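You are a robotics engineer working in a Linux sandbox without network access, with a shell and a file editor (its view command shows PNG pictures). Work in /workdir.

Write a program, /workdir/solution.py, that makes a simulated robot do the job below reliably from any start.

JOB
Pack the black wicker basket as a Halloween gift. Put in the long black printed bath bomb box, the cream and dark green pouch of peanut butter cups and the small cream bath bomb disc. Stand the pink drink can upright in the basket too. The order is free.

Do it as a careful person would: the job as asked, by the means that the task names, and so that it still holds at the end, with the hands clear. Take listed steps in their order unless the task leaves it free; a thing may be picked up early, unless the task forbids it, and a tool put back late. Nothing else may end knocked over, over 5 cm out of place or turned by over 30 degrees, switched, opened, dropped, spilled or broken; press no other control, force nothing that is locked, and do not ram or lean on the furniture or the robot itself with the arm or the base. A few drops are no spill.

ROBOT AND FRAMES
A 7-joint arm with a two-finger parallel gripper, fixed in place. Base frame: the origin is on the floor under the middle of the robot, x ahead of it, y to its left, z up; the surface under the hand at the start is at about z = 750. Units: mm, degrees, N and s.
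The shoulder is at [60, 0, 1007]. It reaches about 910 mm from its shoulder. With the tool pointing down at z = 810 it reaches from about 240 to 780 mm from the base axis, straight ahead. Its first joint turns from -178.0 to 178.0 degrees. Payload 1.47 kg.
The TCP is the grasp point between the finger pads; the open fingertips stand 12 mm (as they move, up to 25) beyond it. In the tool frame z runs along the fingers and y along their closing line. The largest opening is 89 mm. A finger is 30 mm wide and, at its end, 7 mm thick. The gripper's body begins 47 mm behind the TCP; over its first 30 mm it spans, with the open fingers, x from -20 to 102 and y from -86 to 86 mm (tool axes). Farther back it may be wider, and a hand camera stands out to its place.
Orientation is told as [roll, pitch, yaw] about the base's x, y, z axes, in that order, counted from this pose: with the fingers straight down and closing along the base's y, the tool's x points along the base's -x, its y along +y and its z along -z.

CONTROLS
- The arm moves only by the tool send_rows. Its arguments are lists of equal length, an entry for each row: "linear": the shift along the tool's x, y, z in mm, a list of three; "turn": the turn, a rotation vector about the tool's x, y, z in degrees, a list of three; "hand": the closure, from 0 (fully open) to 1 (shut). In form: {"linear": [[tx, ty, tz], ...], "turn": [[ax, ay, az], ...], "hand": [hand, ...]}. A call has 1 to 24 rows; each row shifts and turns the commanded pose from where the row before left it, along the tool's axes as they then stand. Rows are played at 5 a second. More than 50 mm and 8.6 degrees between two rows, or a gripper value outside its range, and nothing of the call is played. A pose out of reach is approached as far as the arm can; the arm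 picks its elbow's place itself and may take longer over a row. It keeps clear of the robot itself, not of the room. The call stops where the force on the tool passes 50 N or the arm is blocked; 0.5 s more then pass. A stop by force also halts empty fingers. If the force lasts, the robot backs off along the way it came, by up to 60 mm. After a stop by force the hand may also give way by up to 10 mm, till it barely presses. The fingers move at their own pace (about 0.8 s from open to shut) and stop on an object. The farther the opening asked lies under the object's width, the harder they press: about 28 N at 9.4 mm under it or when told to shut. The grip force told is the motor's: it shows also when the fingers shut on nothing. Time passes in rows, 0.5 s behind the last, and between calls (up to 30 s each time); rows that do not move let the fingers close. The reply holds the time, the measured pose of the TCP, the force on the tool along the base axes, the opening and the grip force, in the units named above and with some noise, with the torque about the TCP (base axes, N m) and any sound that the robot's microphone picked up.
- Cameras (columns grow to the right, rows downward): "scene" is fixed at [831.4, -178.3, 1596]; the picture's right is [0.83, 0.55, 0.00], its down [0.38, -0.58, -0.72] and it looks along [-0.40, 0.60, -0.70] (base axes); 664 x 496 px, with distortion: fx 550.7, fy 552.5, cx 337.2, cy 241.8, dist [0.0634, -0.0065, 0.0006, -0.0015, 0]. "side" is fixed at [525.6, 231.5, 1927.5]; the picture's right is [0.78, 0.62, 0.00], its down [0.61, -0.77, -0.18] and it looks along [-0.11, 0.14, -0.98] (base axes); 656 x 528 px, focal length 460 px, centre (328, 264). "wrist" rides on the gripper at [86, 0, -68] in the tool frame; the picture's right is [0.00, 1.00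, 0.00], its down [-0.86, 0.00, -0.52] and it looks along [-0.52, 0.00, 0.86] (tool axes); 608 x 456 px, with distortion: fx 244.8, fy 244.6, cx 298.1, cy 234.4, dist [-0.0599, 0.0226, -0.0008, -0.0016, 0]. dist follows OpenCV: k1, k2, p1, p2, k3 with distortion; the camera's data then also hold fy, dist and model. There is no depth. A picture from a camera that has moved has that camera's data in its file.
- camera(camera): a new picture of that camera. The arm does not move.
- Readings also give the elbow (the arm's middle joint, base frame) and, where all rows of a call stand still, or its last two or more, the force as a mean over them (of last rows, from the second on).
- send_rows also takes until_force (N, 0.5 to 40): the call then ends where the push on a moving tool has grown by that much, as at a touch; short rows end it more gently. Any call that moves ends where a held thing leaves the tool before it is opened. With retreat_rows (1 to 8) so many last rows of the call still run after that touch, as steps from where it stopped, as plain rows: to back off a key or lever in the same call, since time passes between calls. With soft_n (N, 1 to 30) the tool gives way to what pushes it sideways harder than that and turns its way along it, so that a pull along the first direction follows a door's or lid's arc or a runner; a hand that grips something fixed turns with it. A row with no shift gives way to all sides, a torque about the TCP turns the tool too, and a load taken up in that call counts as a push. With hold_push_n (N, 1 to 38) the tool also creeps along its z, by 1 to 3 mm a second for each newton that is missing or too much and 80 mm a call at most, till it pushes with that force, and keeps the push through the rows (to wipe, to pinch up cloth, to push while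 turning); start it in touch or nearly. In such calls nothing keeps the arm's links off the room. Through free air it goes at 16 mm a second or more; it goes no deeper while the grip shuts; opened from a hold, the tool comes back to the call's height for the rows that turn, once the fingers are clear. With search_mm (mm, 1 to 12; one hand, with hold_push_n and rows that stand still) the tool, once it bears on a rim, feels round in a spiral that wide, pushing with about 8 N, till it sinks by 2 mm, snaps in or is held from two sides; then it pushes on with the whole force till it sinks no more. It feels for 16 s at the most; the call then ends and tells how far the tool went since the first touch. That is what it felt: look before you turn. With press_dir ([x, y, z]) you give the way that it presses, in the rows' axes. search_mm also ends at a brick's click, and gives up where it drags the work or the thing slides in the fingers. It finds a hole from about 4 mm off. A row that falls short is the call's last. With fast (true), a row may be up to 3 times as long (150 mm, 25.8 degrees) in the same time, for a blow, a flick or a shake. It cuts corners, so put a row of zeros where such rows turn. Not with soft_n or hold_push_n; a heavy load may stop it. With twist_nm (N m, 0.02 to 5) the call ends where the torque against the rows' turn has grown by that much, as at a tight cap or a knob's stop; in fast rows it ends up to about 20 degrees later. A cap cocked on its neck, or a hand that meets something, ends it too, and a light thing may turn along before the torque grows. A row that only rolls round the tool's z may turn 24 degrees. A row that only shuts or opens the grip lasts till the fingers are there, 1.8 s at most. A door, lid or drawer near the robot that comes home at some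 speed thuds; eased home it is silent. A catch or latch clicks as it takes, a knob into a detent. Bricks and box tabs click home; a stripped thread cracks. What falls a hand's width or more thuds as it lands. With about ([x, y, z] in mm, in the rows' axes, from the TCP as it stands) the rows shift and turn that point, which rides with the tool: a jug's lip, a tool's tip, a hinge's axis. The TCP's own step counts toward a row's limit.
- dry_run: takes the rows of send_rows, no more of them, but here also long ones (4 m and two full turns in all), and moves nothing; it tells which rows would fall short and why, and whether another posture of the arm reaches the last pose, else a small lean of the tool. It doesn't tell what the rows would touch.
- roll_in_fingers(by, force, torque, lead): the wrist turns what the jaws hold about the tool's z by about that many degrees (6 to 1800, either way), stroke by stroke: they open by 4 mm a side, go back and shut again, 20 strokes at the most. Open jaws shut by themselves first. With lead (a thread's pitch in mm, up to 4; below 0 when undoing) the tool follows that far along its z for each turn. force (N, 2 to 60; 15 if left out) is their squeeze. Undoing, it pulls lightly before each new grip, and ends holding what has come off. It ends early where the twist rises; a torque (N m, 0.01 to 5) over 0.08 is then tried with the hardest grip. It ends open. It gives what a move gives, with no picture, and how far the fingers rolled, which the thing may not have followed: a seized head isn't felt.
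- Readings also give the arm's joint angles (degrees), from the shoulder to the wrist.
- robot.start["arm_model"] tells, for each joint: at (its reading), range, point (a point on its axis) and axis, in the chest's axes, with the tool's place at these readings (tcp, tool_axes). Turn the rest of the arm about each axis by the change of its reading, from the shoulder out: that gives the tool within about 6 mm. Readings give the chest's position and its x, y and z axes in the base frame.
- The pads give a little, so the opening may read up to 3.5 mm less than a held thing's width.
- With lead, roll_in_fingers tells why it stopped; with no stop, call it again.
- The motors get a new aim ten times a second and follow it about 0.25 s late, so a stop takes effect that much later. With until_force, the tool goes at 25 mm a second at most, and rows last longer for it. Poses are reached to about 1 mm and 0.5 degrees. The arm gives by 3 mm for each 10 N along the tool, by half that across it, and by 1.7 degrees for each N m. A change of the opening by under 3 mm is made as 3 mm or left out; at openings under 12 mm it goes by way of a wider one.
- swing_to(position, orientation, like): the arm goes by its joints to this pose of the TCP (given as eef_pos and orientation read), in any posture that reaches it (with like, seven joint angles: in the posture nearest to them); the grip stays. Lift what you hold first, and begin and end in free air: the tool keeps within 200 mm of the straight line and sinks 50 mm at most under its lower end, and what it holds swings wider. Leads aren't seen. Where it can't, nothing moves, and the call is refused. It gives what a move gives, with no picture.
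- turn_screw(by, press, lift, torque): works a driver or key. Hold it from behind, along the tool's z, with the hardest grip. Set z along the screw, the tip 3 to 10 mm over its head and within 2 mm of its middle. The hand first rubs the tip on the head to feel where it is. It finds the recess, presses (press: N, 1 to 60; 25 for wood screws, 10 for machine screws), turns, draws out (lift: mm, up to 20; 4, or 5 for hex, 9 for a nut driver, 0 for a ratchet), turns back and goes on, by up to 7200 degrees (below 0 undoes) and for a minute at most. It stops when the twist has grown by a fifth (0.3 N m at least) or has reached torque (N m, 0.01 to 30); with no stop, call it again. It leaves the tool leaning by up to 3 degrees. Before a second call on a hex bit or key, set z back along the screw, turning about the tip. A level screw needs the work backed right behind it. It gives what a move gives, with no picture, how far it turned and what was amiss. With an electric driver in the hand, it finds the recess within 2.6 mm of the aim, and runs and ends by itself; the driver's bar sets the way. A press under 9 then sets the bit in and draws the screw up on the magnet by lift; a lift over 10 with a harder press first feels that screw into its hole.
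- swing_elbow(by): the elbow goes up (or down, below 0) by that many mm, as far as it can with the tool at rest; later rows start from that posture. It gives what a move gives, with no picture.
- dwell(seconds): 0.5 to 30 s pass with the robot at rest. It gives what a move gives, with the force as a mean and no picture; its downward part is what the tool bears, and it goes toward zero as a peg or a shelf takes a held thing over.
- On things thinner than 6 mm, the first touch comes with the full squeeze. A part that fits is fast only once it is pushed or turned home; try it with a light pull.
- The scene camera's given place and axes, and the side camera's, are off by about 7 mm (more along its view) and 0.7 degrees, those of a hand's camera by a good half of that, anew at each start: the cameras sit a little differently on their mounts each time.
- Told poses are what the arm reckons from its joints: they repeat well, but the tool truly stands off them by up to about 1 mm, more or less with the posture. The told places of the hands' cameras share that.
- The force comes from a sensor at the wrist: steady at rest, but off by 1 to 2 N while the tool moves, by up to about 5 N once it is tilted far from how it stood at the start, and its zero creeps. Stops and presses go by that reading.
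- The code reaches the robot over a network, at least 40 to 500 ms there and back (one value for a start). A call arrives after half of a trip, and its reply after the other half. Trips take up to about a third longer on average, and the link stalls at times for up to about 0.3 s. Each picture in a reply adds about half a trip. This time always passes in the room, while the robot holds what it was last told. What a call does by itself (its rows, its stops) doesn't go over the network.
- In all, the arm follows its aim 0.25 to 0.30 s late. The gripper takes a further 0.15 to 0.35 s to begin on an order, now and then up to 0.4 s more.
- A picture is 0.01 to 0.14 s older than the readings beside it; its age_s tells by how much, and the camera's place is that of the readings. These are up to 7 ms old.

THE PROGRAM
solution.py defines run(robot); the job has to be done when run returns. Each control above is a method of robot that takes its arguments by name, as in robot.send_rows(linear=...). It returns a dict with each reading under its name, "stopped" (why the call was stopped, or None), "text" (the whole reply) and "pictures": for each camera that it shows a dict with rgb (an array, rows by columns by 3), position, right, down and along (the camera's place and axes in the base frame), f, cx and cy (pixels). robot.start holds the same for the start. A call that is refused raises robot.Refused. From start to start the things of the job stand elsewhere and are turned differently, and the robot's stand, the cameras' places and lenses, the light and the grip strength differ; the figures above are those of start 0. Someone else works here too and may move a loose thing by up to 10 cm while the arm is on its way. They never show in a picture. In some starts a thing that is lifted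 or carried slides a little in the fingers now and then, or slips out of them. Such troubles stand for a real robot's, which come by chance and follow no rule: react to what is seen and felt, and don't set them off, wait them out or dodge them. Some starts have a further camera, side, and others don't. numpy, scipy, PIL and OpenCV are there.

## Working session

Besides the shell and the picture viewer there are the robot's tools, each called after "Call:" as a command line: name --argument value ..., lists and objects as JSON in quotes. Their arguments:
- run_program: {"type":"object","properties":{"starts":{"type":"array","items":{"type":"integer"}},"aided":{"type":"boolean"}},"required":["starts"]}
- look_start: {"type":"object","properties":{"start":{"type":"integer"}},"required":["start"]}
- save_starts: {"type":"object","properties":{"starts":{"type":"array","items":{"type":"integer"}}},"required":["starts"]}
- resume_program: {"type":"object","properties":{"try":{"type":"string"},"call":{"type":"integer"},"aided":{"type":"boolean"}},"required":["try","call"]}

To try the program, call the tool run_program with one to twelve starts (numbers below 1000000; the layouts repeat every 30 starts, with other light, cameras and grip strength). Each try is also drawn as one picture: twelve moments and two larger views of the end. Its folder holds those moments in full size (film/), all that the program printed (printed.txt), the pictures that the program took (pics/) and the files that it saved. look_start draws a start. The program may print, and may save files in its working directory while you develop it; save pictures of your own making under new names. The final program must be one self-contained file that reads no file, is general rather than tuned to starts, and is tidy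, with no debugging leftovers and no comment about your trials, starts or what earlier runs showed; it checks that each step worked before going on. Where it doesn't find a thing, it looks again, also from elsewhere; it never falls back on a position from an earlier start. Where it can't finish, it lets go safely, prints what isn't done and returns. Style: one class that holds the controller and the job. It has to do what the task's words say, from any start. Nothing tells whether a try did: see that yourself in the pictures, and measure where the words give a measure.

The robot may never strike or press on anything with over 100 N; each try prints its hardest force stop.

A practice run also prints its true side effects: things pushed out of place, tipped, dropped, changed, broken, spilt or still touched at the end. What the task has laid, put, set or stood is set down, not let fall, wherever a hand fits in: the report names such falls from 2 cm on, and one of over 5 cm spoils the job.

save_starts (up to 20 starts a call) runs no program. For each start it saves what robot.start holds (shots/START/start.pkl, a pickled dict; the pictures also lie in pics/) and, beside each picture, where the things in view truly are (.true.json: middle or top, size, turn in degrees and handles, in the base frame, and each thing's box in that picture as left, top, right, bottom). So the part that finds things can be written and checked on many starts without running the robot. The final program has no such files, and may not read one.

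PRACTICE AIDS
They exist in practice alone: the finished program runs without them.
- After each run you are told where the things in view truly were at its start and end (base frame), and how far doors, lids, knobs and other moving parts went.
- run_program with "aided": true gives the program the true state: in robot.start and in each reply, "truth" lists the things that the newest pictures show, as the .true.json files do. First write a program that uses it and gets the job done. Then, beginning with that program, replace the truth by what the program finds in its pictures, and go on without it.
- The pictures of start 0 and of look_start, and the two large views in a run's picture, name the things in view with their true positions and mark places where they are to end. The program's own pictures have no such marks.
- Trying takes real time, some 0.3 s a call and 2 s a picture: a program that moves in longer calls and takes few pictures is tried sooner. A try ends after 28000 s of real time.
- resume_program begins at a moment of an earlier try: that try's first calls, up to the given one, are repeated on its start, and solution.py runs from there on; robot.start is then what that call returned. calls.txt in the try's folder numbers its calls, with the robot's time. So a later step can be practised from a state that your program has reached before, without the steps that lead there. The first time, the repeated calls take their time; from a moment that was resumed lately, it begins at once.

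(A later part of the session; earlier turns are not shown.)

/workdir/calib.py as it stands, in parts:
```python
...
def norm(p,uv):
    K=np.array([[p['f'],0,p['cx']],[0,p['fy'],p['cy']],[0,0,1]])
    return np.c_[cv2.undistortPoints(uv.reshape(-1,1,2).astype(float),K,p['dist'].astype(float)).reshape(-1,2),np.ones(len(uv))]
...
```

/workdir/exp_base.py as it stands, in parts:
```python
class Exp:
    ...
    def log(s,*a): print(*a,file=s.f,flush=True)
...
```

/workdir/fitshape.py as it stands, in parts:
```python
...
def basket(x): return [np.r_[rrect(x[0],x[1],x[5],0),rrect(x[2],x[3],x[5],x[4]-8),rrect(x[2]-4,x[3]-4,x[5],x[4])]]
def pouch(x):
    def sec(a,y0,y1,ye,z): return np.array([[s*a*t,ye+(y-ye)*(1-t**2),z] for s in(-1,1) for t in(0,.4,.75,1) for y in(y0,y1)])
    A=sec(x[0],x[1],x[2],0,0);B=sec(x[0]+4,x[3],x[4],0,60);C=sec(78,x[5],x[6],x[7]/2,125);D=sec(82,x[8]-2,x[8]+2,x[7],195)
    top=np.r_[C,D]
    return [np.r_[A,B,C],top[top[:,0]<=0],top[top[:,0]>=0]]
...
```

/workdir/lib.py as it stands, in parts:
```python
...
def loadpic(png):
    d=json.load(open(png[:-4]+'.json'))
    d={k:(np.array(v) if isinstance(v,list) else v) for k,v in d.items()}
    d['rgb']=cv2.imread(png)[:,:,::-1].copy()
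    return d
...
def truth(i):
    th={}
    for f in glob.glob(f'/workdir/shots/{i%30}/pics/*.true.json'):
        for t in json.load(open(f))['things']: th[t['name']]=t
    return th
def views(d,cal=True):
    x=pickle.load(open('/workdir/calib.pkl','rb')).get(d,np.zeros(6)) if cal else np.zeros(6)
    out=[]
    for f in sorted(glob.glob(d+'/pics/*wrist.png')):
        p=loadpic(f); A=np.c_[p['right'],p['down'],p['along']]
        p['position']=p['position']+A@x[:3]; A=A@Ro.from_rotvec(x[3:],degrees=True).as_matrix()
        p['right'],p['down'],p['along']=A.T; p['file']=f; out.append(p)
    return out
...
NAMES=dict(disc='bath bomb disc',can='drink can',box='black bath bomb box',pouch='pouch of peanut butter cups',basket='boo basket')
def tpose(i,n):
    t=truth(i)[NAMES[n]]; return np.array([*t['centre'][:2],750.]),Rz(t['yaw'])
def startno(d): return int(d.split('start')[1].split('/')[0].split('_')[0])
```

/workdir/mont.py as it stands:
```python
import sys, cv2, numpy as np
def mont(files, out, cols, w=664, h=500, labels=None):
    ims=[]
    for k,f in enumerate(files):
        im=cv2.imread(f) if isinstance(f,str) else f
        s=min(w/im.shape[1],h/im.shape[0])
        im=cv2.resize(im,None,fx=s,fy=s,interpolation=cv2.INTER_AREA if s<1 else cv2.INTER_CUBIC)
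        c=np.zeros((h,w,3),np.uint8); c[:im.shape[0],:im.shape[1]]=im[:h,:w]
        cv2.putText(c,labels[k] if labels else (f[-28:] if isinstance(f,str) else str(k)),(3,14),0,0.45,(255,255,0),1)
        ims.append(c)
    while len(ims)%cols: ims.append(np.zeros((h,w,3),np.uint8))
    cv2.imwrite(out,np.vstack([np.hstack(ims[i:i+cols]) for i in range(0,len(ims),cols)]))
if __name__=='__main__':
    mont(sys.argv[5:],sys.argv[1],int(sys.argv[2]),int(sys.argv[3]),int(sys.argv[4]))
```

View /workdir/v/a.png

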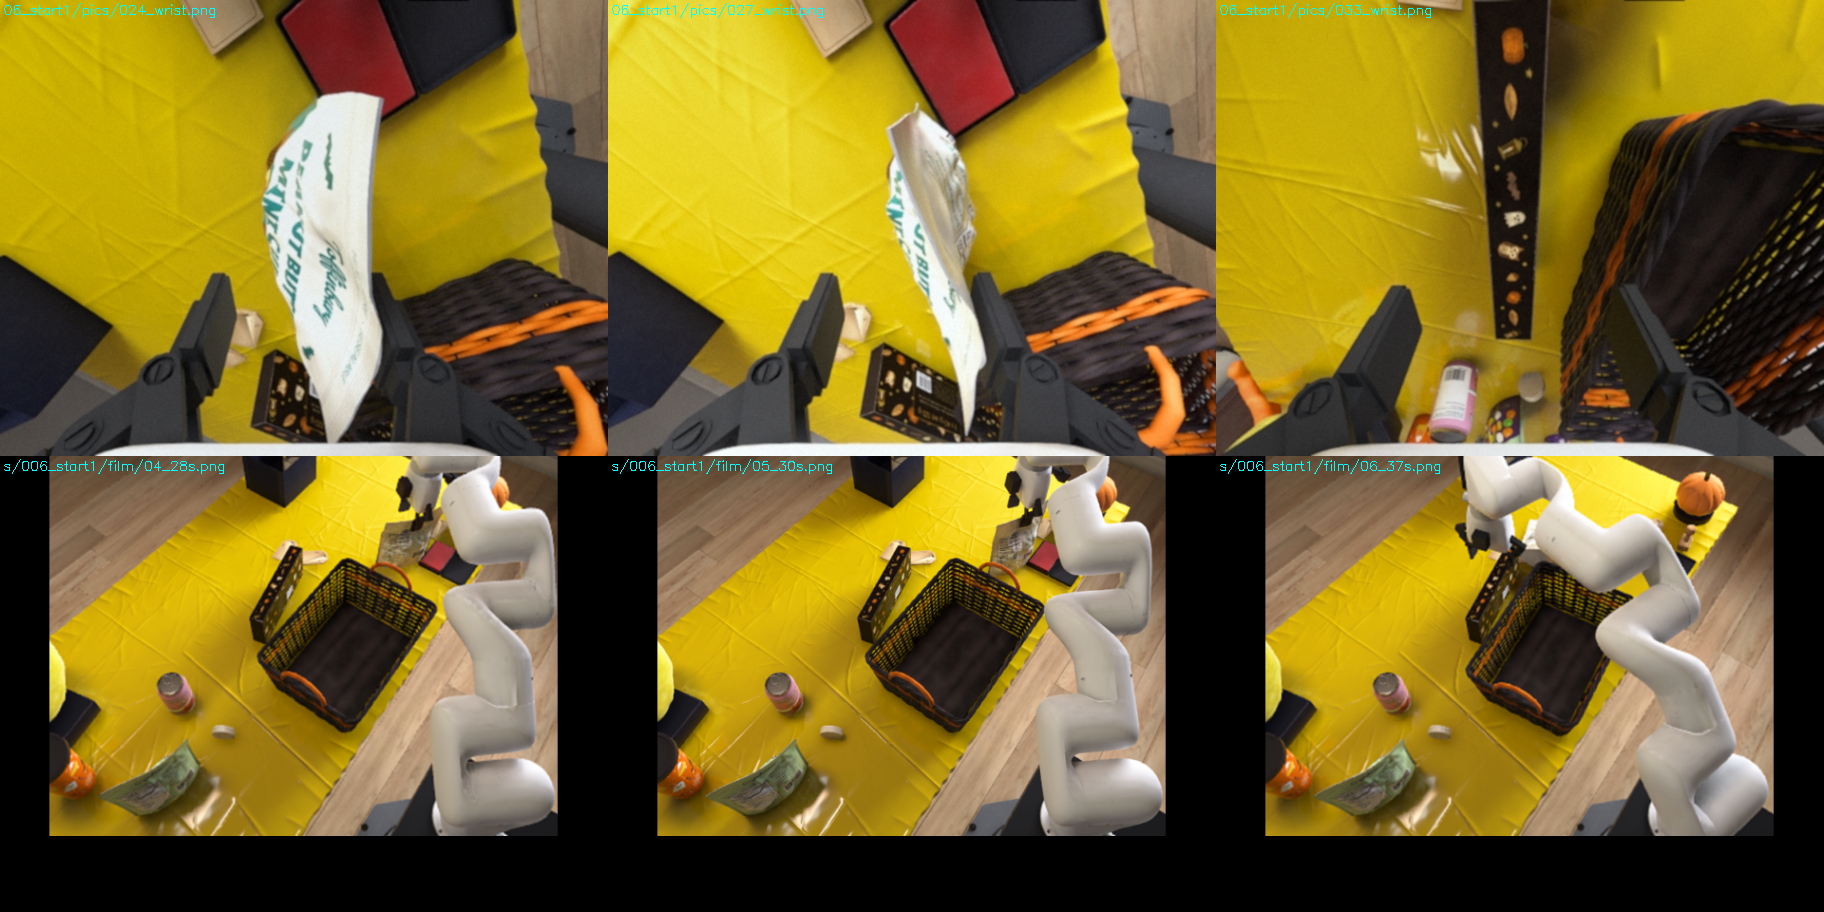

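```bash
cd /workdir; cat > core.py <<'E'
"""Pack the Halloween basket: bath bomb disc, bath bomb box, drink can (upright) and pouch.

The hand's camera surveys the table. Shape models are fitted to the outlines in its pictures,
and everything else on the table becomes a height map. Each thing is then gripped, carried and
set down along a path that is checked for reach and room, and the basket is looked at again.
Lengths are in mm, angles in degrees, forces in N.
"""
import itertools
from types import SimpleNamespace as Record

import cv2
import numpy as np
from scipy.optimize import least_squares
from scipy.spatial import ConvexHull
from scipy.spatial.transform import Rotation


# ---------------------------------------------------------------- geometry helpers

def unit(v):
    return v / np.maximum(np.linalg.norm(v, axis=-1, keepdims=True), 1e-9)


def dot(a, b):
    return np.sum(a * b, axis=-1)


def turn(axes, degrees):
    return Rotation.from_euler(axes, degrees, degrees=True).as_matrix()


def wrap(degrees, period=360):
    return (degrees + period / 2) % period - period / 2


def ramp(x, zero, one):
    return np.clip((x - zero) / (one - zero), 0, 1)


def round_kernel(radius):
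    return cv2.getStructuringElement(cv2.MORPH_ELLIPSE, (2 * radius + 1, 2 * radius + 1))


def corners(xs, ys, zs):
    return np.array(list(itertools.product(xs, ys, zs)), float)


def circle(radius, z):
    a = np.radians(np.arange(0, 360, 18))
    return np.c_[radius * np.cos(a), radius * np.sin(a), np.full(len(a), z)]


def rounded_rectangle(half_x, half_y, radius, z):
    a = np.radians([0, 30, 60, 90])
    quarter = np.c_[half_x - radius + radius * np.cos(a), half_y - radius + radius * np.sin(a)]
    return np.array([[sx * x, sy * y, z] for sx in (-1, 1) for sy in (-1, 1) for x, y in quarter])


def lens(half_x, back, front, seam, z):
    """Cross-section of the pouch: two arcs that meet in its side seams."""
    t = np.array([-1, -0.75, -0.4, 0, 0.4, 0.75, 1])
    return np.array([[half_x * s, seam + (y - seam) * (1 - s * s), z] for s in t for y in (back, front)])


def skin(parts, spacing):
    """Points spread over the surfaces of convex parts."""
    points = []
    for part in parts:
        for a, b, c in part[ConvexHull(part).simplices]:
            n = int(max(np.linalg.norm([b - a, c - a, c - b], axis=1)) / spacing * 2) + 1
            i, j = np.triu_indices(n + 1)
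            points.append(a + np.outer(i, b - a) / n + np.outer(n - j, c - a) / n)
    points = np.concatenate(list(parts) + points)
    keep = np.unique(np.round(points / spacing), axis=0, return_index=True)[1]
    return np.concatenate(list(parts) + [points[keep]])


# ---------------------------------------------------------------- the robot

SHOULDER = np.array([60.0, 0.0, 1007.0])
UPPER_ARM, FOREARM = 297.7, 351.2
WRIST_BACK, WRIST_SIDE = 247.0, 76.0   # from the TCP to the middle of the wrist
MAX_SPAN, MIN_SPAN = 641.0, 215.0      # usable distances from shoulder to wrist
HAND_DOWN = np.diag([-1.0, 1.0, -1.0])
FULL_OPENING = 89.0
UP = np.array([0.0, 0.0, 1.0])
HAND_BODY = [
    np.r_[corners((-20, 20), (-52, 52), (-47,)), corners((-36, 36), (-52, 52), (-100, -150))],
    np.r_[circle(50, -150), circle(55, -290)],                    # wrist
    corners((-58, -30), (-20, 20), (-85, -165)),                  # box on the hand's back
    corners((66, 108), (-20, 20), (-100, -48)),                   # camera
    np.r_[corners((75, 105), (-10, 10), (-100,)), corners((30, 55), (-10, 10), (-160,))],
]


def finger_parts(opening):
    """Convex parts of both fingers and their links, in the tool frame."""
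    pad = opening / 2
    joint = -91 + np.sqrt(55**2 - (pad - 9) ** 2)
    parts = []
    for s in (-1, 1):
        tip = corners((-15, 15), (s * pad, s * (pad + 7)), (joint + 61,))
        root = corners((-15, 15), (s * pad, s * (pad + 13)), (joint + 24,))
        knob = corners((-16, 16), (s * (pad + 33),), (joint + 13,))
        knuckle = corners((-16, 16), (s * (pad + 12), s * (pad + 41)), (joint,))
        pivot = corners((-17, 17), (s * 20, s * 52), (-97,))
        parts += [np.r_[tip, root], np.r_[root, knob, knuckle], np.r_[knuckle, pivot]]
    return parts


def posture(pos, rot):
    """Elbow-up joint angles for tool poses, and the wrist's place as seen from the shoulder."""
    x, z = rot[..., 0], rot[..., 2]
    back = pos - WRIST_BACK * z - SHOULDER
    fore = unit(back)
    for _ in range(10):
        out = unit(fore - dot(fore, z)[..., None] * z)
        wrist = back - WRIST_SIDE * out
        span = np.clip(np.linalg.norm(wrist, axis=-1), 60, UPPER_ARM + FOREARM - 0.01)
        swing = np.arctan2(wrist[..., 1], wrist[..., 0])
        rise = np.arctan2(wrist[..., 2], np.hypot(wrist[..., 0], wrist[..., 1]))
        upper = rise + np.arccos((UPPER_ARM**2 + span**2 - FOREARM**2) / (2 * UPPER_ARM * span))
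        lower = rise - np.arccos((FOREARM**2 + span**2 - UPPER_ARM**2) / (2 * FOREARM * span))
        lower = lower - np.radians(12.75)
        fore = np.stack([np.cos(lower) * np.cos(swing), np.cos(lower) * np.sin(swing), np.sin(lower)], -1)
    side = np.stack([-np.sin(swing), np.cos(swing), 0 * swing], -1)
    hinge = np.cross(out, z)
    shoulder = np.radians(79.84) - upper
    joints = [swing, shoulder, 0 * swing, np.pi / 2 - shoulder - lower,
              np.arctan2(dot(np.cross(side, hinge), fore), dot(side, hinge)),
              np.arccos(np.clip(dot(fore, z), -1, 1)),
              np.arctan2(dot(np.cross(out, x), z), dot(out, x))]
    return np.degrees(np.stack(joints, -1)), wrist


def reachable(pos, rot):
    joints, wrist = posture(pos, rot)
    span = np.linalg.norm(wrist, axis=-1)
    return ((span < MAX_SPAN) & (span > MIN_SPAN) & (np.hypot(wrist[..., 0], wrist[..., 1]) > 170)
            & (wrist[..., 2] > -90) & (abs(joints[..., 0]) < 125) & (abs(joints[..., 4]) < 100)
            & (joints[..., 5] > 18) & (joints[..., 5] < 135) & (abs(joints[..., 6]) < 160))


def drawn_in(pos, rot):
    """The tool positions, moved towards the robot as far as the arm's length needs."""
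    pos = np.array(pos, float)
    inward = -unit((pos - SHOULDER) * [1, 1, 0])
    for _ in range(12):
        excess = np.linalg.norm(posture(pos, rot)[1], axis=-1) - (MAX_SPAN - 1)
        if np.all(excess < 0.3):
            break
        pos += inward * np.maximum(excess, 0)[..., None]
    return pos


# ---------------------------------------------------------------- the things

TABLE_Z = 750.0
BASKET_FLOOR_Z = 756.0
RIM_HEIGHT, HANDLE_HEIGHT = 144.0, 193.0
_POUCH_TOP = np.r_[lens(78, -14, 28, -1, 28), lens(82, 14, 19, -3, 97.5)]

# Convex parts of each thing as it stands, about its middle, with x along its length.
SHAPES = {
    "basket": [np.r_[rounded_rectangle(163, 113, 22, -72), rounded_rectangle(184, 134, 22, 64),
                     rounded_rectangle(180, 130, 22, 72)]],
    "disc": [(np.r_[circle(25, -8), circle(25, 8)][:, [0, 2, 1]] - [0, 0, 1.5]).clip([-25, -8, -23.5])],
    "box": [corners((-126, 126), (-18, 18), (-54, 54))],
    "can": [np.r_[circle(27, -57.5), circle(33, -50), circle(33, 44), circle(27, 57.5)]],
    "pouch": [np.r_[lens(70, -26, 30, 0, -97.5), lens(75, -35, 37, 0, -40), lens(78, -14, 28, -1, 28)],
              _POUCH_TOP[_POUCH_TOP[:, 0] <= 0], _POUCH_TOP[_POUCH_TOP[:, 0] >= 0]],
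}
TITLES = {"disc": "bath bomb disc", "box": "bath bomb box", "can": "drink can",
          "pouch": "pouch of peanut butter cups"}

# The ways a thing can rest: its turn from standing, its middle's height, the period of its yaw.
RESTS = {
    "basket": {"standing": (np.eye(3), 72, 180)},
    "disc": {"standing": (np.eye(3), 23.5, 180), "lying": (turn("x", 90), 8, 15)},
    "box": {"standing": (np.eye(3), 54, 180), "lying": (turn("x", 90), 18, 180)},
    "can": {"standing": (np.eye(3), 57.5, 15), "lying": (turn("y", 90), 33, 180)},
    "pouch": {"standing": (np.eye(3), 97.5, 360), "lying": (turn("x", 94), 30, 360)},
}

# Grips on a resting thing: directions of the fingers' flat sides in its frame, width, opening
# to come with, height of the TCP over its foot, and the TCP's offsets along and across it.
GRIPS = {
    ("disc", "standing"): [Record(yaws=(0, 180), width=16, opening=48, height=33, along=(0,), across=0),
                           Record(yaws=(90, 270), width=50, opening=76, height=31, along=(0,), across=0)],
    ("disc", "lying"): [Record(yaws=range(0, 360, 15), width=50, opening=76, height=26, along=(0,), across=0)],
    ("box", "standing"): [Record(yaws=(0, 180), width=36, opening=76, height=80, along=(0, -25, 25), across=0)],
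    ("can", "standing"): [Record(yaws=range(0, 360, 15), width=66, opening=89, height=85, along=(0,), across=0)],
    ("can", "lying"): [Record(yaws=(0, 180), width=66, opening=89, height=38, along=(0,), across=0)],
    ("pouch", "standing"): [Record(yaws=(0, 180), width=2, opening=76, height=178, along=(0,), across=14)],
}

# Where each thing is meant to stand, along and across the basket, in the order of packing.
SLOTS = {"disc": (108, 68), "box": (0, -47), "can": (62, 20), "pouch": (-66, 50)}

# The map of the table: square cells, rows along y and columns along x.
CELL = 4.0
MAP_ORIGIN = np.array([-500.0, -1100.0])
MAP_SIZE = (425, 550)
MAP_X, MAP_Y = np.meshgrid(MAP_ORIGIN[0] + CELL * np.arange(MAP_SIZE[0]),
                           MAP_ORIGIN[1] + CELL * np.arange(MAP_SIZE[1]))
MAP_RADIUS = np.hypot(MAP_X - SHOULDER[0], MAP_Y - SHOULDER[1])
MARGINS = (0, 4, 8, 12, 16, 24)


def placed(name, rest, xy, yaw, inside=False):
    """A thing resting on the table or on the basket's floor."""
    tipped, height, _ = RESTS[name][rest]
    c, s = np.cos(np.radians(yaw)), np.sin(np.radians(yaw))
    frame = np.array([[c, -s, 0], [s, c, 0], [0, 0, 1]])
    ground = BASKET_FLOOR_Z if inside else TABLE_Z
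    return Record(name=name, rest=rest, yaw=yaw, inside=inside, ground=ground, frame=frame,
                  rot=frame @ tipped, pos=np.array([xy[0], xy[1], ground + height]))


def parts_of(thing):
    return [part @ thing.rot.T + thing.pos for part in SHAPES[thing.name]]


def to_cells(points):
    return np.round((points[..., :2] - MAP_ORIGIN) / CELL).astype(np.int32)


class Setback(Exception):
    """A step did not go as planned; the scene has to be looked at afresh."""


class BasketPacker:
    def __init__(self, robot):
        self.robot = robot
        self.note(robot.start)
        self.closure = 0.0
        self.mount = None                     # correction of the hand camera's told pose
        self.cloth_colour = np.array([190.0, 155.0, 15.0])
        self.things = {}
        self.basket = None
        self.held = None
        self.table = None
        self.clutter = None
        self.skins = {name: skin(parts, 9) for name, parts in SHAPES.items() if name != "basket"}
        self.body_skin = skin(HAND_BODY, 14)

    # ------------------------------------------------------------ pictures

    def look(self):
        picture = self.robot.camera(camera="wrist")["pictures"]["wrist"]
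        hidden = finger_parts(self.opening) + HAND_BODY[:1]
        if self.held:
            hidden += [1.15 * part @ self.held.rot.T + self.held.pos for part in SHAPES[self.held.name]]
        return self.make_view(picture, [part @ self.rot.T + self.pos for part in hidden])

    def make_view(self, picture, hidden=()):
        """An undistorted picture with its colour classes; hidden are parts that block the view."""
        lens_matrix = np.array([[picture["f"], 0, picture["cx"]],
                                [0, picture.get("fy", picture["f"]), picture["cy"]], [0, 0, 1]])
        rgb = np.ascontiguousarray(picture["rgb"], np.uint8)
        rgb = cv2.undistort(rgb, lens_matrix, np.array(picture.get("dist", [0] * 5), float))
        view = Record(rgb=rgb, lens=lens_matrix, hidden=hidden, told_eye=np.array(picture["position"], float),
                      told_axes=np.c_[picture["right"], picture["down"], picture["along"]])
        self.classify(view)
        self.aim(view)
        return view

    def aim(self, view):
        """Set the view's projection from the mount correction, and mask what the hand hides."""
        mount = np.zeros(6) if self.mount is None else self.mount
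        view.eye = view.told_eye + view.told_axes @ mount[:3]
        view.project = view.lens @ (view.told_axes @ Rotation.from_rotvec(mount[3:], degrees=True).as_matrix()).T
        view.free = (view.rgb.max(axis=2) > 0) & ~self.mask(view, view.hidden, 22 if self.mount is None else 9)

    def classify(self, view):
        """Soft colour classes of the pixels, with the yellow cloth as the reference for the light."""
        rgb = view.rgb.astype(np.float32) + 1
        red, green, blue = rgb.transpose(2, 0, 1)
        yellow = (blue < 0.33 * green) & (green > 0.68 * red) & (green < 1.05 * red) & (red > 70)
        if yellow.sum() > 8000:
            self.cloth_colour = np.median(rgb[yellow], axis=0)
        cast = float(self.cloth_colour[1] / self.cloth_colour[0] / 0.84)
        g, b = green / red / cast, blue / green / cast
        light = np.maximum(red, green) / float(self.cloth_colour[0])
        view.cloth = ramp(b, 0.55, 0.25) * ramp(g, 0.66, 0.74) * ramp(g, 1.02, 0.95) * ramp(light, 0.3, 0.5)
        view.dark = ramp(light, 0.55, 0.3) * (1 - view.cloth)
        pale = ramp(b, 0.25, 0.55) * ramp(light, 0.3, 0.45)
        view.green = pale * ramp(g - 0.3 * b, 0.74, 0.8)
        view.cream = pale * ramp(g - 0.17 * b, 0.7, 0.745) * (1 - view.green)
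        view.teal = ramp(g, 1.1, 1.3) * ramp(b, 0.5, 0.7)
        view.pink = ramp(g - 0.2 * b, 0.65, 0.6) * ramp(b, 0.45, 0.65) * ramp(light, 0.3, 0.45)
        view.orange = ramp(g, 0.72, 0.62) * ramp(b, 0.65, 0.45) * ramp(light, 0.3, 0.45)

    @staticmethod
    def outlines(view, parts):
        """The parts' convex outlines in the picture, in sixteenths of a pixel."""
        outlines = []
        for part in parts:
            q = (part - view.eye) @ view.project.T
            if q[:, 2].max() > 10:
                pixels = q[:, :2] / np.maximum(q[:, 2:], 10)
                outlines.append(cv2.convexHull(np.round(pixels * 16).astype(np.int32)))
        return outlines

    def mask(self, view, parts, grow=0):
        mask = np.zeros(view.rgb.shape[:2], np.uint8)
        for outline in self.outlines(view, parts):
            cv2.fillConvexPoly(mask, outline, 1, cv2.LINE_8, 4)
        return (cv2.dilate(mask, round_kernel(grow)) if grow else mask) > 0

    @staticmethod
    def on_map(view, image, z, interpolation=cv2.INTER_LINEAR):
        """The image laid onto the map, as if all that it shows were at height z."""
        cell_to_ray = np.c_[[CELL, 0, 0], [0, CELL, 0], np.r_[MAP_ORIGIN, z] - view.eye]
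        ahead = view.project[2] @ cell_to_ray
        laid = cv2.warpPerspective(image, view.project @ cell_to_ray, MAP_SIZE,
                                   flags=interpolation | cv2.WARP_INVERSE_MAP)
        return laid * (np.add.outer(ahead[1] * np.arange(MAP_SIZE[1]), ahead[0] * np.arange(MAP_SIZE[0]))
                       + ahead[2] > 10)

    def calibrate(self, views):
        """Correct the camera's mount so that features seen in two views have rays that meet."""
        sift, features = cv2.SIFT_create(1500, contrastThreshold=0.02), []
        for view in views:
            points, descriptors = sift.detectAndCompute(cv2.cvtColor(view.rgb, cv2.COLOR_RGB2GRAY),
                                                        view.free.astype(np.uint8))
            rays = np.array([[*p.pt, 1] for p in points]).reshape(-1, 3) @ np.linalg.inv(view.lens).T
            features.append((rays, descriptors))
        pairs = []
        for (i, (rays_i, of_i)), (j, (rays_j, of_j)) in itertools.combinations(enumerate(features), 2):
            if min(len(rays_i), len(rays_j)) > 2:
                pairs += [(i, j, *rays_i[a.queryIdx], *rays_j[a.trainIdx])
                          for a, b in cv2.BFMatcher().knnMatch(of_i, of_j, k=2) if a.distance < 0.7 * b.distance]
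        if len(pairs) < 60:
            return
        pairs = np.array(pairs)
        first, second = pairs[:, 0].astype(int), pairs[:, 1].astype(int)
        told_axes, told_eyes = np.array([v.told_axes for v in views]), np.array([v.told_eye for v in views])

        def misses(mount):
            axes = told_axes @ Rotation.from_rotvec(mount[3:], degrees=True).as_matrix()
            eyes = told_eyes + told_axes @ mount[:3]
            ray_a = np.einsum("nij,nj->ni", axes[first], pairs[:, 2:5])
            ray_b = np.einsum("nij,nj->ni", axes[second], pairs[:, 5:8])
            normal_a, normal_b = (np.cross(eyes[second] - eyes[first], ray) for ray in (ray_a, ray_b))
            spread = np.sqrt(dot(normal_a, normal_a) + dot(normal_b, normal_b))
            return views[0].lens[0, 0] * dot(normal_a, ray_b) / spread

        sound = abs(misses(np.zeros(6))) < 4
        likely_size = np.array([4, 4, 4, 0.4, 0.4, 0.4])
        self.mount = least_squares(lambda mount: np.r_[misses(mount)[sound], 0.3 * mount / likely_size],
                                   np.zeros(6), loss="cauchy", f_scale=0.4).x
        for view in views:
            self.aim(view)

    # ------------------------------------------------------------ finding things

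    def evidence(self, view, name, inside):
        """Per pixel, how much it speaks for (up to 1) or against (down to -1) showing the thing."""
        if name == "basket":
            own = np.maximum(view.dark, view.orange * cv2.dilate(view.dark, round_kernel(3)))
        elif name == "box":
            own = np.maximum(view.cream, view.orange) if inside else view.dark
        elif name == "can":
            own = np.minimum(view.pink + view.cream + 0.6 * view.orange * (not inside), 1)
        elif name == "pouch":
            own = np.minimum(view.cream + view.teal, 1)
        else:
            own = view.cream
        gaps = {"basket": 5, "box": 14 if inside else 4, "can": 3, "pouch": 4, "disc": 0}[name]
        radius = int(round(gaps * view.lens[0, 0] / max(view.eye[2] - TABLE_Z - 100, 120)))
        seen = view.free
        if inside:
            opening = rounded_rectangle(171, 121, 15, RIM_HEIGHT - 72) @ self.basket.rot.T + self.basket.pos
            seen = seen & self.mask(view, [opening])
            if name == "box":
                seen = seen & self.mask(view, [corners((-155, 155), (-105, 105), (-66,)) @ self.basket.rot.T
                                               + self.basket.pos])
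                others = [t for t in self.things.values() if t.inside and t.name != name]
                seen = seen & ~self.mask(view, [part for t in others for part in parts_of(t)], 5)
        own = cv2.morphologyEx(own * seen, cv2.MORPH_CLOSE, round_kernel(radius))
        ground = np.maximum(view.cloth, view.dark) if inside else view.cloth
        if name == "basket":
            ground = np.maximum(ground, 0.5)
        elif not inside:
            hull = self.mask(view, parts_of(self.basket), 2)
            seen = seen & ~(hull if name == "box" else hull & (own < 0.5))
        value = own - (1 - own) * (0.3 + 0.7 * ground)
        return Record(view=view, value=(value * seen).astype(np.float32), own=own, seen=seen)

    def support(self, clues, thing):
        """The evidence summed over the thing's outlines in all views."""
        total, parts = 0.0, parts_of(thing)
        for clue in clues:
            outlines = self.outlines(clue.view, parts)
            if not outlines:
                continue
            points = np.concatenate(outlines)[:, 0] // 16
            left, top = np.maximum(points.min(axis=0) - 1, 0)
            right, bottom = np.maximum(points.max(axis=0) + 3, 0)
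            window = clue.value[top:bottom, left:right]
            if window.size:
                cover = np.zeros(window.shape, np.uint8)
                for outline in outlines:
                    cv2.fillConvexPoly(cover, outline, 1, cv2.LINE_8, 4, ) if False else \
                        cv2.fillConvexPoly(cover, (outline - 16 * np.array([left, top])).astype(np.int32), 255, cv2.LINE_AA, 4)
                total += float(np.vdot(window, cover)) / 255
        return total

    def refine(self, clues, thing, steps=(8, 4, 2, 1)):
        """Shift and turn the thing till its outlines have the best support, and rate the fit."""
        turn_per_mm = 57.3 / np.abs(np.concatenate(SHAPES[thing.name]) @ RESTS[thing.name][thing.rest][0].T)[:, :2].max()
        moves = [(1, 0, 0), (-1, 0, 0), (0, 1, 0), (0, -1, 0)]
        if RESTS[thing.name][thing.rest][2] >= 180:
            moves += [(0, 0, turn_per_mm), (0, 0, -turn_per_mm)]
        best = self.support(clues, thing)
        for step in steps:
            for _ in range(12):
                before = best
                for along, across, yaw in moves:
                    tried = placed(thing.name, thing.rest, thing.pos + thing.frame @ [step * along, step * across, 0],
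                                   thing.yaw + step * yaw, thing.inside)
                    score = self.support(clues, tried)
                    if score > best + 1e-3 * abs(best):
                        thing, best = tried, score
                if best == before:
                    break
        return self.rate(clues, thing)

    def rate(self, clues, thing):
        """Give the thing a quality: its colour within its outlines, and not just outside them."""
        filled = area = spill = ring_area = pink = green = 0.0
        for clue in clues:
            view = clue.view
            width = max(2, int(8 * view.lens[0, 0] / np.linalg.norm(thing.pos - view.eye)))
            cover = self.mask(view, parts_of(thing))
            ring = (cv2.dilate(cover.astype(np.uint8), round_kernel(width)) > 0) & ~cover & clue.seen
            cover &= clue.seen
            filled, area = filled + clue.value[cover].sum(), area + cover.sum()
            spill, ring_area = spill + clue.own[ring].sum(), ring_area + ring.sum()
            pink, green = pink + view.pink[cover].sum(), green + view.green[cover].sum()
        thing.fill, thing.spill = filled / (area + 30), spill / (ring_area + 1)
        thing.pink, thing.green = pink / (area + 1), green / (area + 1)
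        thing.quality = thing.fill - thing.spill
        return thing

    def search(self, views, name, inside):
        """Fits of the thing at its most likely places, on the table or in the basket, best first."""
        clues = [self.evidence(view, name, inside) for view in views]
        region = self.table & (MAP_RADIUS < 1000)
        if name != "basket":
            u, v = self.basket_coordinates(self.basket)
            within = (abs(u) < 160) & (abs(v) < 110)
            region = within if inside else region & ~within
        fits = []
        for rest, (_, height, period) in RESTS[name].items():
            z = (BASKET_FLOOR_Z if inside else TABLE_Z) + height
            votes = sum(self.on_map(clue.view, clue.value, z) for clue in clues)
            voters = sum(self.on_map(clue.view, clue.seen.astype(np.float32), z) for clue in clues)
            votes = (votes / (voters + 0.5)).astype(np.float32)
            yaws = np.arange(0, min(period, 180), 15)
            matches = np.array([cv2.filter2D(votes, -1, self.footprint_kernel(name, rest, yaw)) for yaw in yaws])
            match = np.where(region, matches.max(axis=0), -9)
            for _ in range(4):
                row, column = np.unravel_index(match.argmax(), match.shape)
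                xy, yaw = (MAP_X[row, column], MAP_Y[row, column]), yaws[matches[:, row, column].argmax()]
                fits += [self.refine(clues, placed(name, rest, xy, yaw + flip, inside))
                         for flip in range(0, max(period, 180), 180)]
                match[np.hypot(MAP_X - xy[0], MAP_Y - xy[1]) < 70] = -9
        return sorted(fits, key=lambda fit: -fit.quality)

    @staticmethod
    def footprint_kernel(name, rest, yaw):
        """A filter that answers to the thing's footprint standing out from its surroundings."""
        points = np.concatenate(parts_of(placed(name, rest, (0, 0), yaw)))[:, :2] / CELL
        half = int(np.abs(points).max()) + 6
        inner = np.zeros((2 * half + 1, 2 * half + 1), np.uint8)
        cv2.fillConvexPoly(inner, cv2.convexHull(np.round(points + half).astype(np.int32)), 1)
        ring = cv2.dilate(inner, round_kernel(5)) - cv2.dilate(inner, round_kernel(1))
        return (inner / inner.sum() - 0.6 * ring / ring.sum()).astype(np.float32)

    @staticmethod
    def basket_coordinates(basket):
        x, y = MAP_X - basket.pos[0], MAP_Y - basket.pos[1]
        return x * basket.frame[0, 0] + y * basket.frame[1, 0], x * basket.frame[0, 1] + y * basket.frame[1, 1]

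    def cloth_cells(self, views):
        cells = sum(self.on_map(view, (view.cloth > 0.5) * view.free * np.float32(1), TABLE_Z) for view in views)
        return cv2.morphologyEx((cells > 0.5).astype(np.uint8), cv2.MORPH_OPEN, round_kernel(4)) > 0

    def map_table(self, views):
        table = np.zeros(MAP_X.shape, np.uint8)
        cloth = cv2.findNonZero(self.cloth_cells(views).astype(np.uint8))
        if cloth is not None:
            cv2.fillConvexPoly(table, cv2.convexHull(cloth), 1)
        self.table = table > 0

    def map_clutter(self, views):
        """Heights of whatever else is on the table: columns that no view sees the cloth through."""
        known = [part for thing in (self.basket, *self.things.values()) for part in parts_of(thing)]
        known += [corners((u - 8, u + 8), (-62, 62), (60, HANDLE_HEIGHT - 70)) @ self.basket.rot.T + self.basket.pos
                  for u in (-180, 180)]
        verdicts = []
        for view in views:
            cloth = cv2.morphologyEx((view.cloth > 0.6).astype(np.uint8), cv2.MORPH_OPEN, round_kernel(2))
            verdicts.append((1 + cloth) * (view.free & ~self.mask(view, known, 4)).astype(np.uint8))
        standing = cv2.erode(self.table.astype(np.uint8), round_kernel(4)) > 0
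        self.clutter = np.zeros(MAP_X.shape, np.float32)
        for z in np.arange(TABLE_Z + 10, TABLE_Z + 380, 10):
            standing &= np.max([self.on_map(view, verdict, z, cv2.INTER_NEAREST)
                                for view, verdict in zip(views, verdicts)], axis=0) == 1
            standing = cv2.morphologyEx(standing.astype(np.uint8), cv2.MORPH_OPEN, round_kernel(1)) > 0
            self.clutter[standing] = z + 10

    def note(self, reply):
        self.reply = reply
        self.pos = np.array(reply["eef_pos"], float)
        self.rot = turn("xyz", reply["orientation"]) @ HAND_DOWN
        self.opening = float(np.clip(reply["opening"], 0, FULL_OPENING))
        return reply
E
cat > t_perc.py <<'E'
import sys,time
from lib import *
import core
from core import *
from mont import mont
class Fake:
    start=None
ims=[]
for d in sorted(glob.glob('runs/004_start*')):
    i=startno(d); log=pickle.load(open(d+'/log.pkl','rb'))[0]; P=[loadpic(f) for f in sorted(glob.glob(d+'/pics/*wrist.png'))][1:]
    r=Fake(); r.start=log[0][1]; b=BasketPacker(r); V=[]; t0=time.time()
    for (tag,a,_),p in list(zip(log,P))[:8]:
        b.note(a); r.camera=lambda camera:{'pictures':{'wrist':p}}; V.append(b.look())
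    b.calibrate(V); b.map_table(V); out=f'{i} '
    for n in ['basket','box','pouch','can','disc']:
        F=b.search(V,n,False); c,R=tpose(i,n); ty=truth(i)[NAMES[n]]['yaw']
        good=[f for f in F if np.linalg.norm(f.pos[:2]-c[:2])<20 and f.rest=='standing']; far=[f for f in F if np.linalg.norm(f.pos[:2]-c[:2])>100]; alt=[f for f in F if f.rest!='standing' and np.linalg.norm(f.pos[:2]-c[:2])<=100]
        f=good[0] if good else F[0]
        s=lambda f:'%.2f-%.2f'%(f.fill,f.spill)+(' p%.2f'%f.pink if n=='can' else ' g%.2f'%f.green if n=='pouch' else '')
        out+='|%s%s e%.0f %s %s x %s%s '%(n,'' if F[0] is f and good else ' WRONG',np.linalg.norm(f.pos[:2]-c[:2]),'' if n=='can' else 'y%.0f'%wrap(f.yaw-ty,RESTS[n]['standing'][2]),s(f),s(far[0])+far[0].rest[0] if far else '',' a%.2f'%alt[0].quality if alt else '')
        if n=='basket': b.basket=f
        else: b.things[n]=f
    b.map_clutter(V); print(out,'%.0fs'%(time.time()-t0))
    im=cv2.applyColorMap(np.clip((b.clutter-750)*.8,0,255).astype(np.uint8),cv2.COLORMAP_JET); im[~b.table]=0
    for t in [b.basket,*b.things.values()]: cv2.polylines(im,[cv2.convexHull(to_cells(np.concatenate(parts_of(t))))],True,(255,255,255))
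    ims.append(im[::-1])
mont(ims,'v/a.png',6,320,414)
E
python3 t_perc.py
```

```text
1 |basket e2 y0 0.86-0.13 x  |box e4 y0 0.48-0.00 x 0.34-0.21l a-0.20 |pouch e2 y4 0.64-0.16 g0.04 x 0.78-0.44 g0.03l a-0.06 |can e1  0.72-0.09 p0.29 x 0.43-0.13 p0.63l |disc e1 y0 0.69-0.15 x 0.62-0.43l  7s
11 |basket e3 y0 0.70-0.14 x  |box e1 y-1 0.60-0.09 x 0.91-0.64l a-0.03 |pouch e2 y4 0.59-0.20 g0.18 x 0.72-0.39 g0.02l |can e0  0.47-0.07 p0.23 x 0.38-0.14 p0.62l |disc e1 y-2 0.81-0.09 x 0.92-0.72l a0.13  8s
12 |basket e4 y0 0.91-0.09 x  |box e3 y-1 0.57-0.01 x 0.36-0.23l a-0.09 |pouch e0 y2 0.67-0.29 g0.17 x 0.73-0.37 g0.04l |can e2  0.82-0.17 p0.26 x 0.49-0.11 p0.66l |disc e1 y-1 0.87-0.13 x 0.93-0.80l a0.26  9s
13 |basket e2 y0 0.95-0.28 x  |box e5 y1 0.68-0.01 x 0.34-0.24s a-0.11 |pouch e8 y3 0.85-0.37 g0.13 x 0.69-0.39 g0.03l a-0.04 |can e6  0.78-0.13 p0.22 x 0.47-0.12 p0.60l |disc e3 y0 0.89-0.29 x 0.99-0.94l a0.15  7s
15 |basket e2 y0 0.93-0.13 x  |box e10 y0 0.65-0.01 x 0.94-0.76s a0.09 |pouch e11 y3 0.65-0.26 g0.14 x 0.75-0.42 g0.04l |can e2  0.82-0.29 p0.26 x 0.47-0.16 p0.66l |disc e3 y-1 0.87-0.21 x 0.90-0.81l a0.09  7s
2 |basket e2 y0 0.99-0.42 x  |box e2 y-0 0.78-0.05 x 0.35-0.23s a0.18 |pouch e5 y7 0.81-0.33 g0.11 x 0.71-0.44 g0.03l |can e0  0.78-0.23 p0.27 x 0.48-0.09 p0.66l |disc e2 y-1 0.84-0.14 x 0.86-0.83l a0.11  6s
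21 |basket e1 y0 0.98-0.17 x  |box e1 y-0 0.67-0.01 x 0.39-0.25l a0.02 |pouch e2 y3 0.63-0.15 g0.15 x 0.59-0.30 g0.13l |can e1  0.62-0.06 p0.17 x 0.46-0.12 p0.64l |disc e0 y1 0.61-0.02 x 0.84-0.70l  6s
29 |basket e3 y0 0.78-0.24 x  |box e8 y-1 0.53-0.05 x 0.85-0.64l a-0.03 |pouch e7 y0 0.64-0.15 g0.12 x 0.70-0.35 g0.06s |can e4  0.79-0.25 p0.22 x 0.43-0.10 p0.64l a0.11 |disc e5 y6 0.67-0.19 x 0.98-0.84s a0.15  7s
3 |basket e1 y0 0.98-0.23 x  |box e4 y-1 0.73-0.03 x 0.86-0.63l a-0.06 |pouch e6 y4 0.79-0.21 g0.11 x 0.69-0.32 g0.02s |can e2  0.69-0.02 p0.39 x 0.48-0.07 p0.67l |disc e1 y-0 0.85-0.05 x 0.83-0.70l a0.18  6s
5 |basket e3 y0 0.97-0.35 x  |box e4 y0 0.76-0.03 x 0.34-0.20l a-0.08 |pouch e3 y4 0.85-0.24 g0.04 x 0.94-0.67 g0.04l a-0.12 |can e4  0.87-0.46 p0.27 x 0.49-0.14 p0.66l |disc e7 y1 0.82-0.34 x 0.89-0.81s a0.05  7s
8 |basket e1 y0 0.99-0.38 x  |box e3 y0 0.59-0.00 x 0.81-0.63s a-0.08 |pouch e4 y5 0.81-0.31 g0.15 x 0.71-0.34 g0.04l a-0.06 |can e1  0.68-0.10 p0.21 x 0.56-0.21 p0.63l |disc e2 y-2 0.57-0.06 x 0.36-0.27l  7s
9 |basket e3 y0 0.89-0.10 x  |box e4 y1 0.65-0.01 x 0.93-0.72s a0.15 |pouch e5 y4 0.74-0.28 g0.11 x 0.65-0.35 g0.02s |can e6  0.65-0.11 p0.33 x 0.50-0.08 p0.70l |disc e2 y-2 0.61-0.10 x 0.92-0.83s  7s
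```

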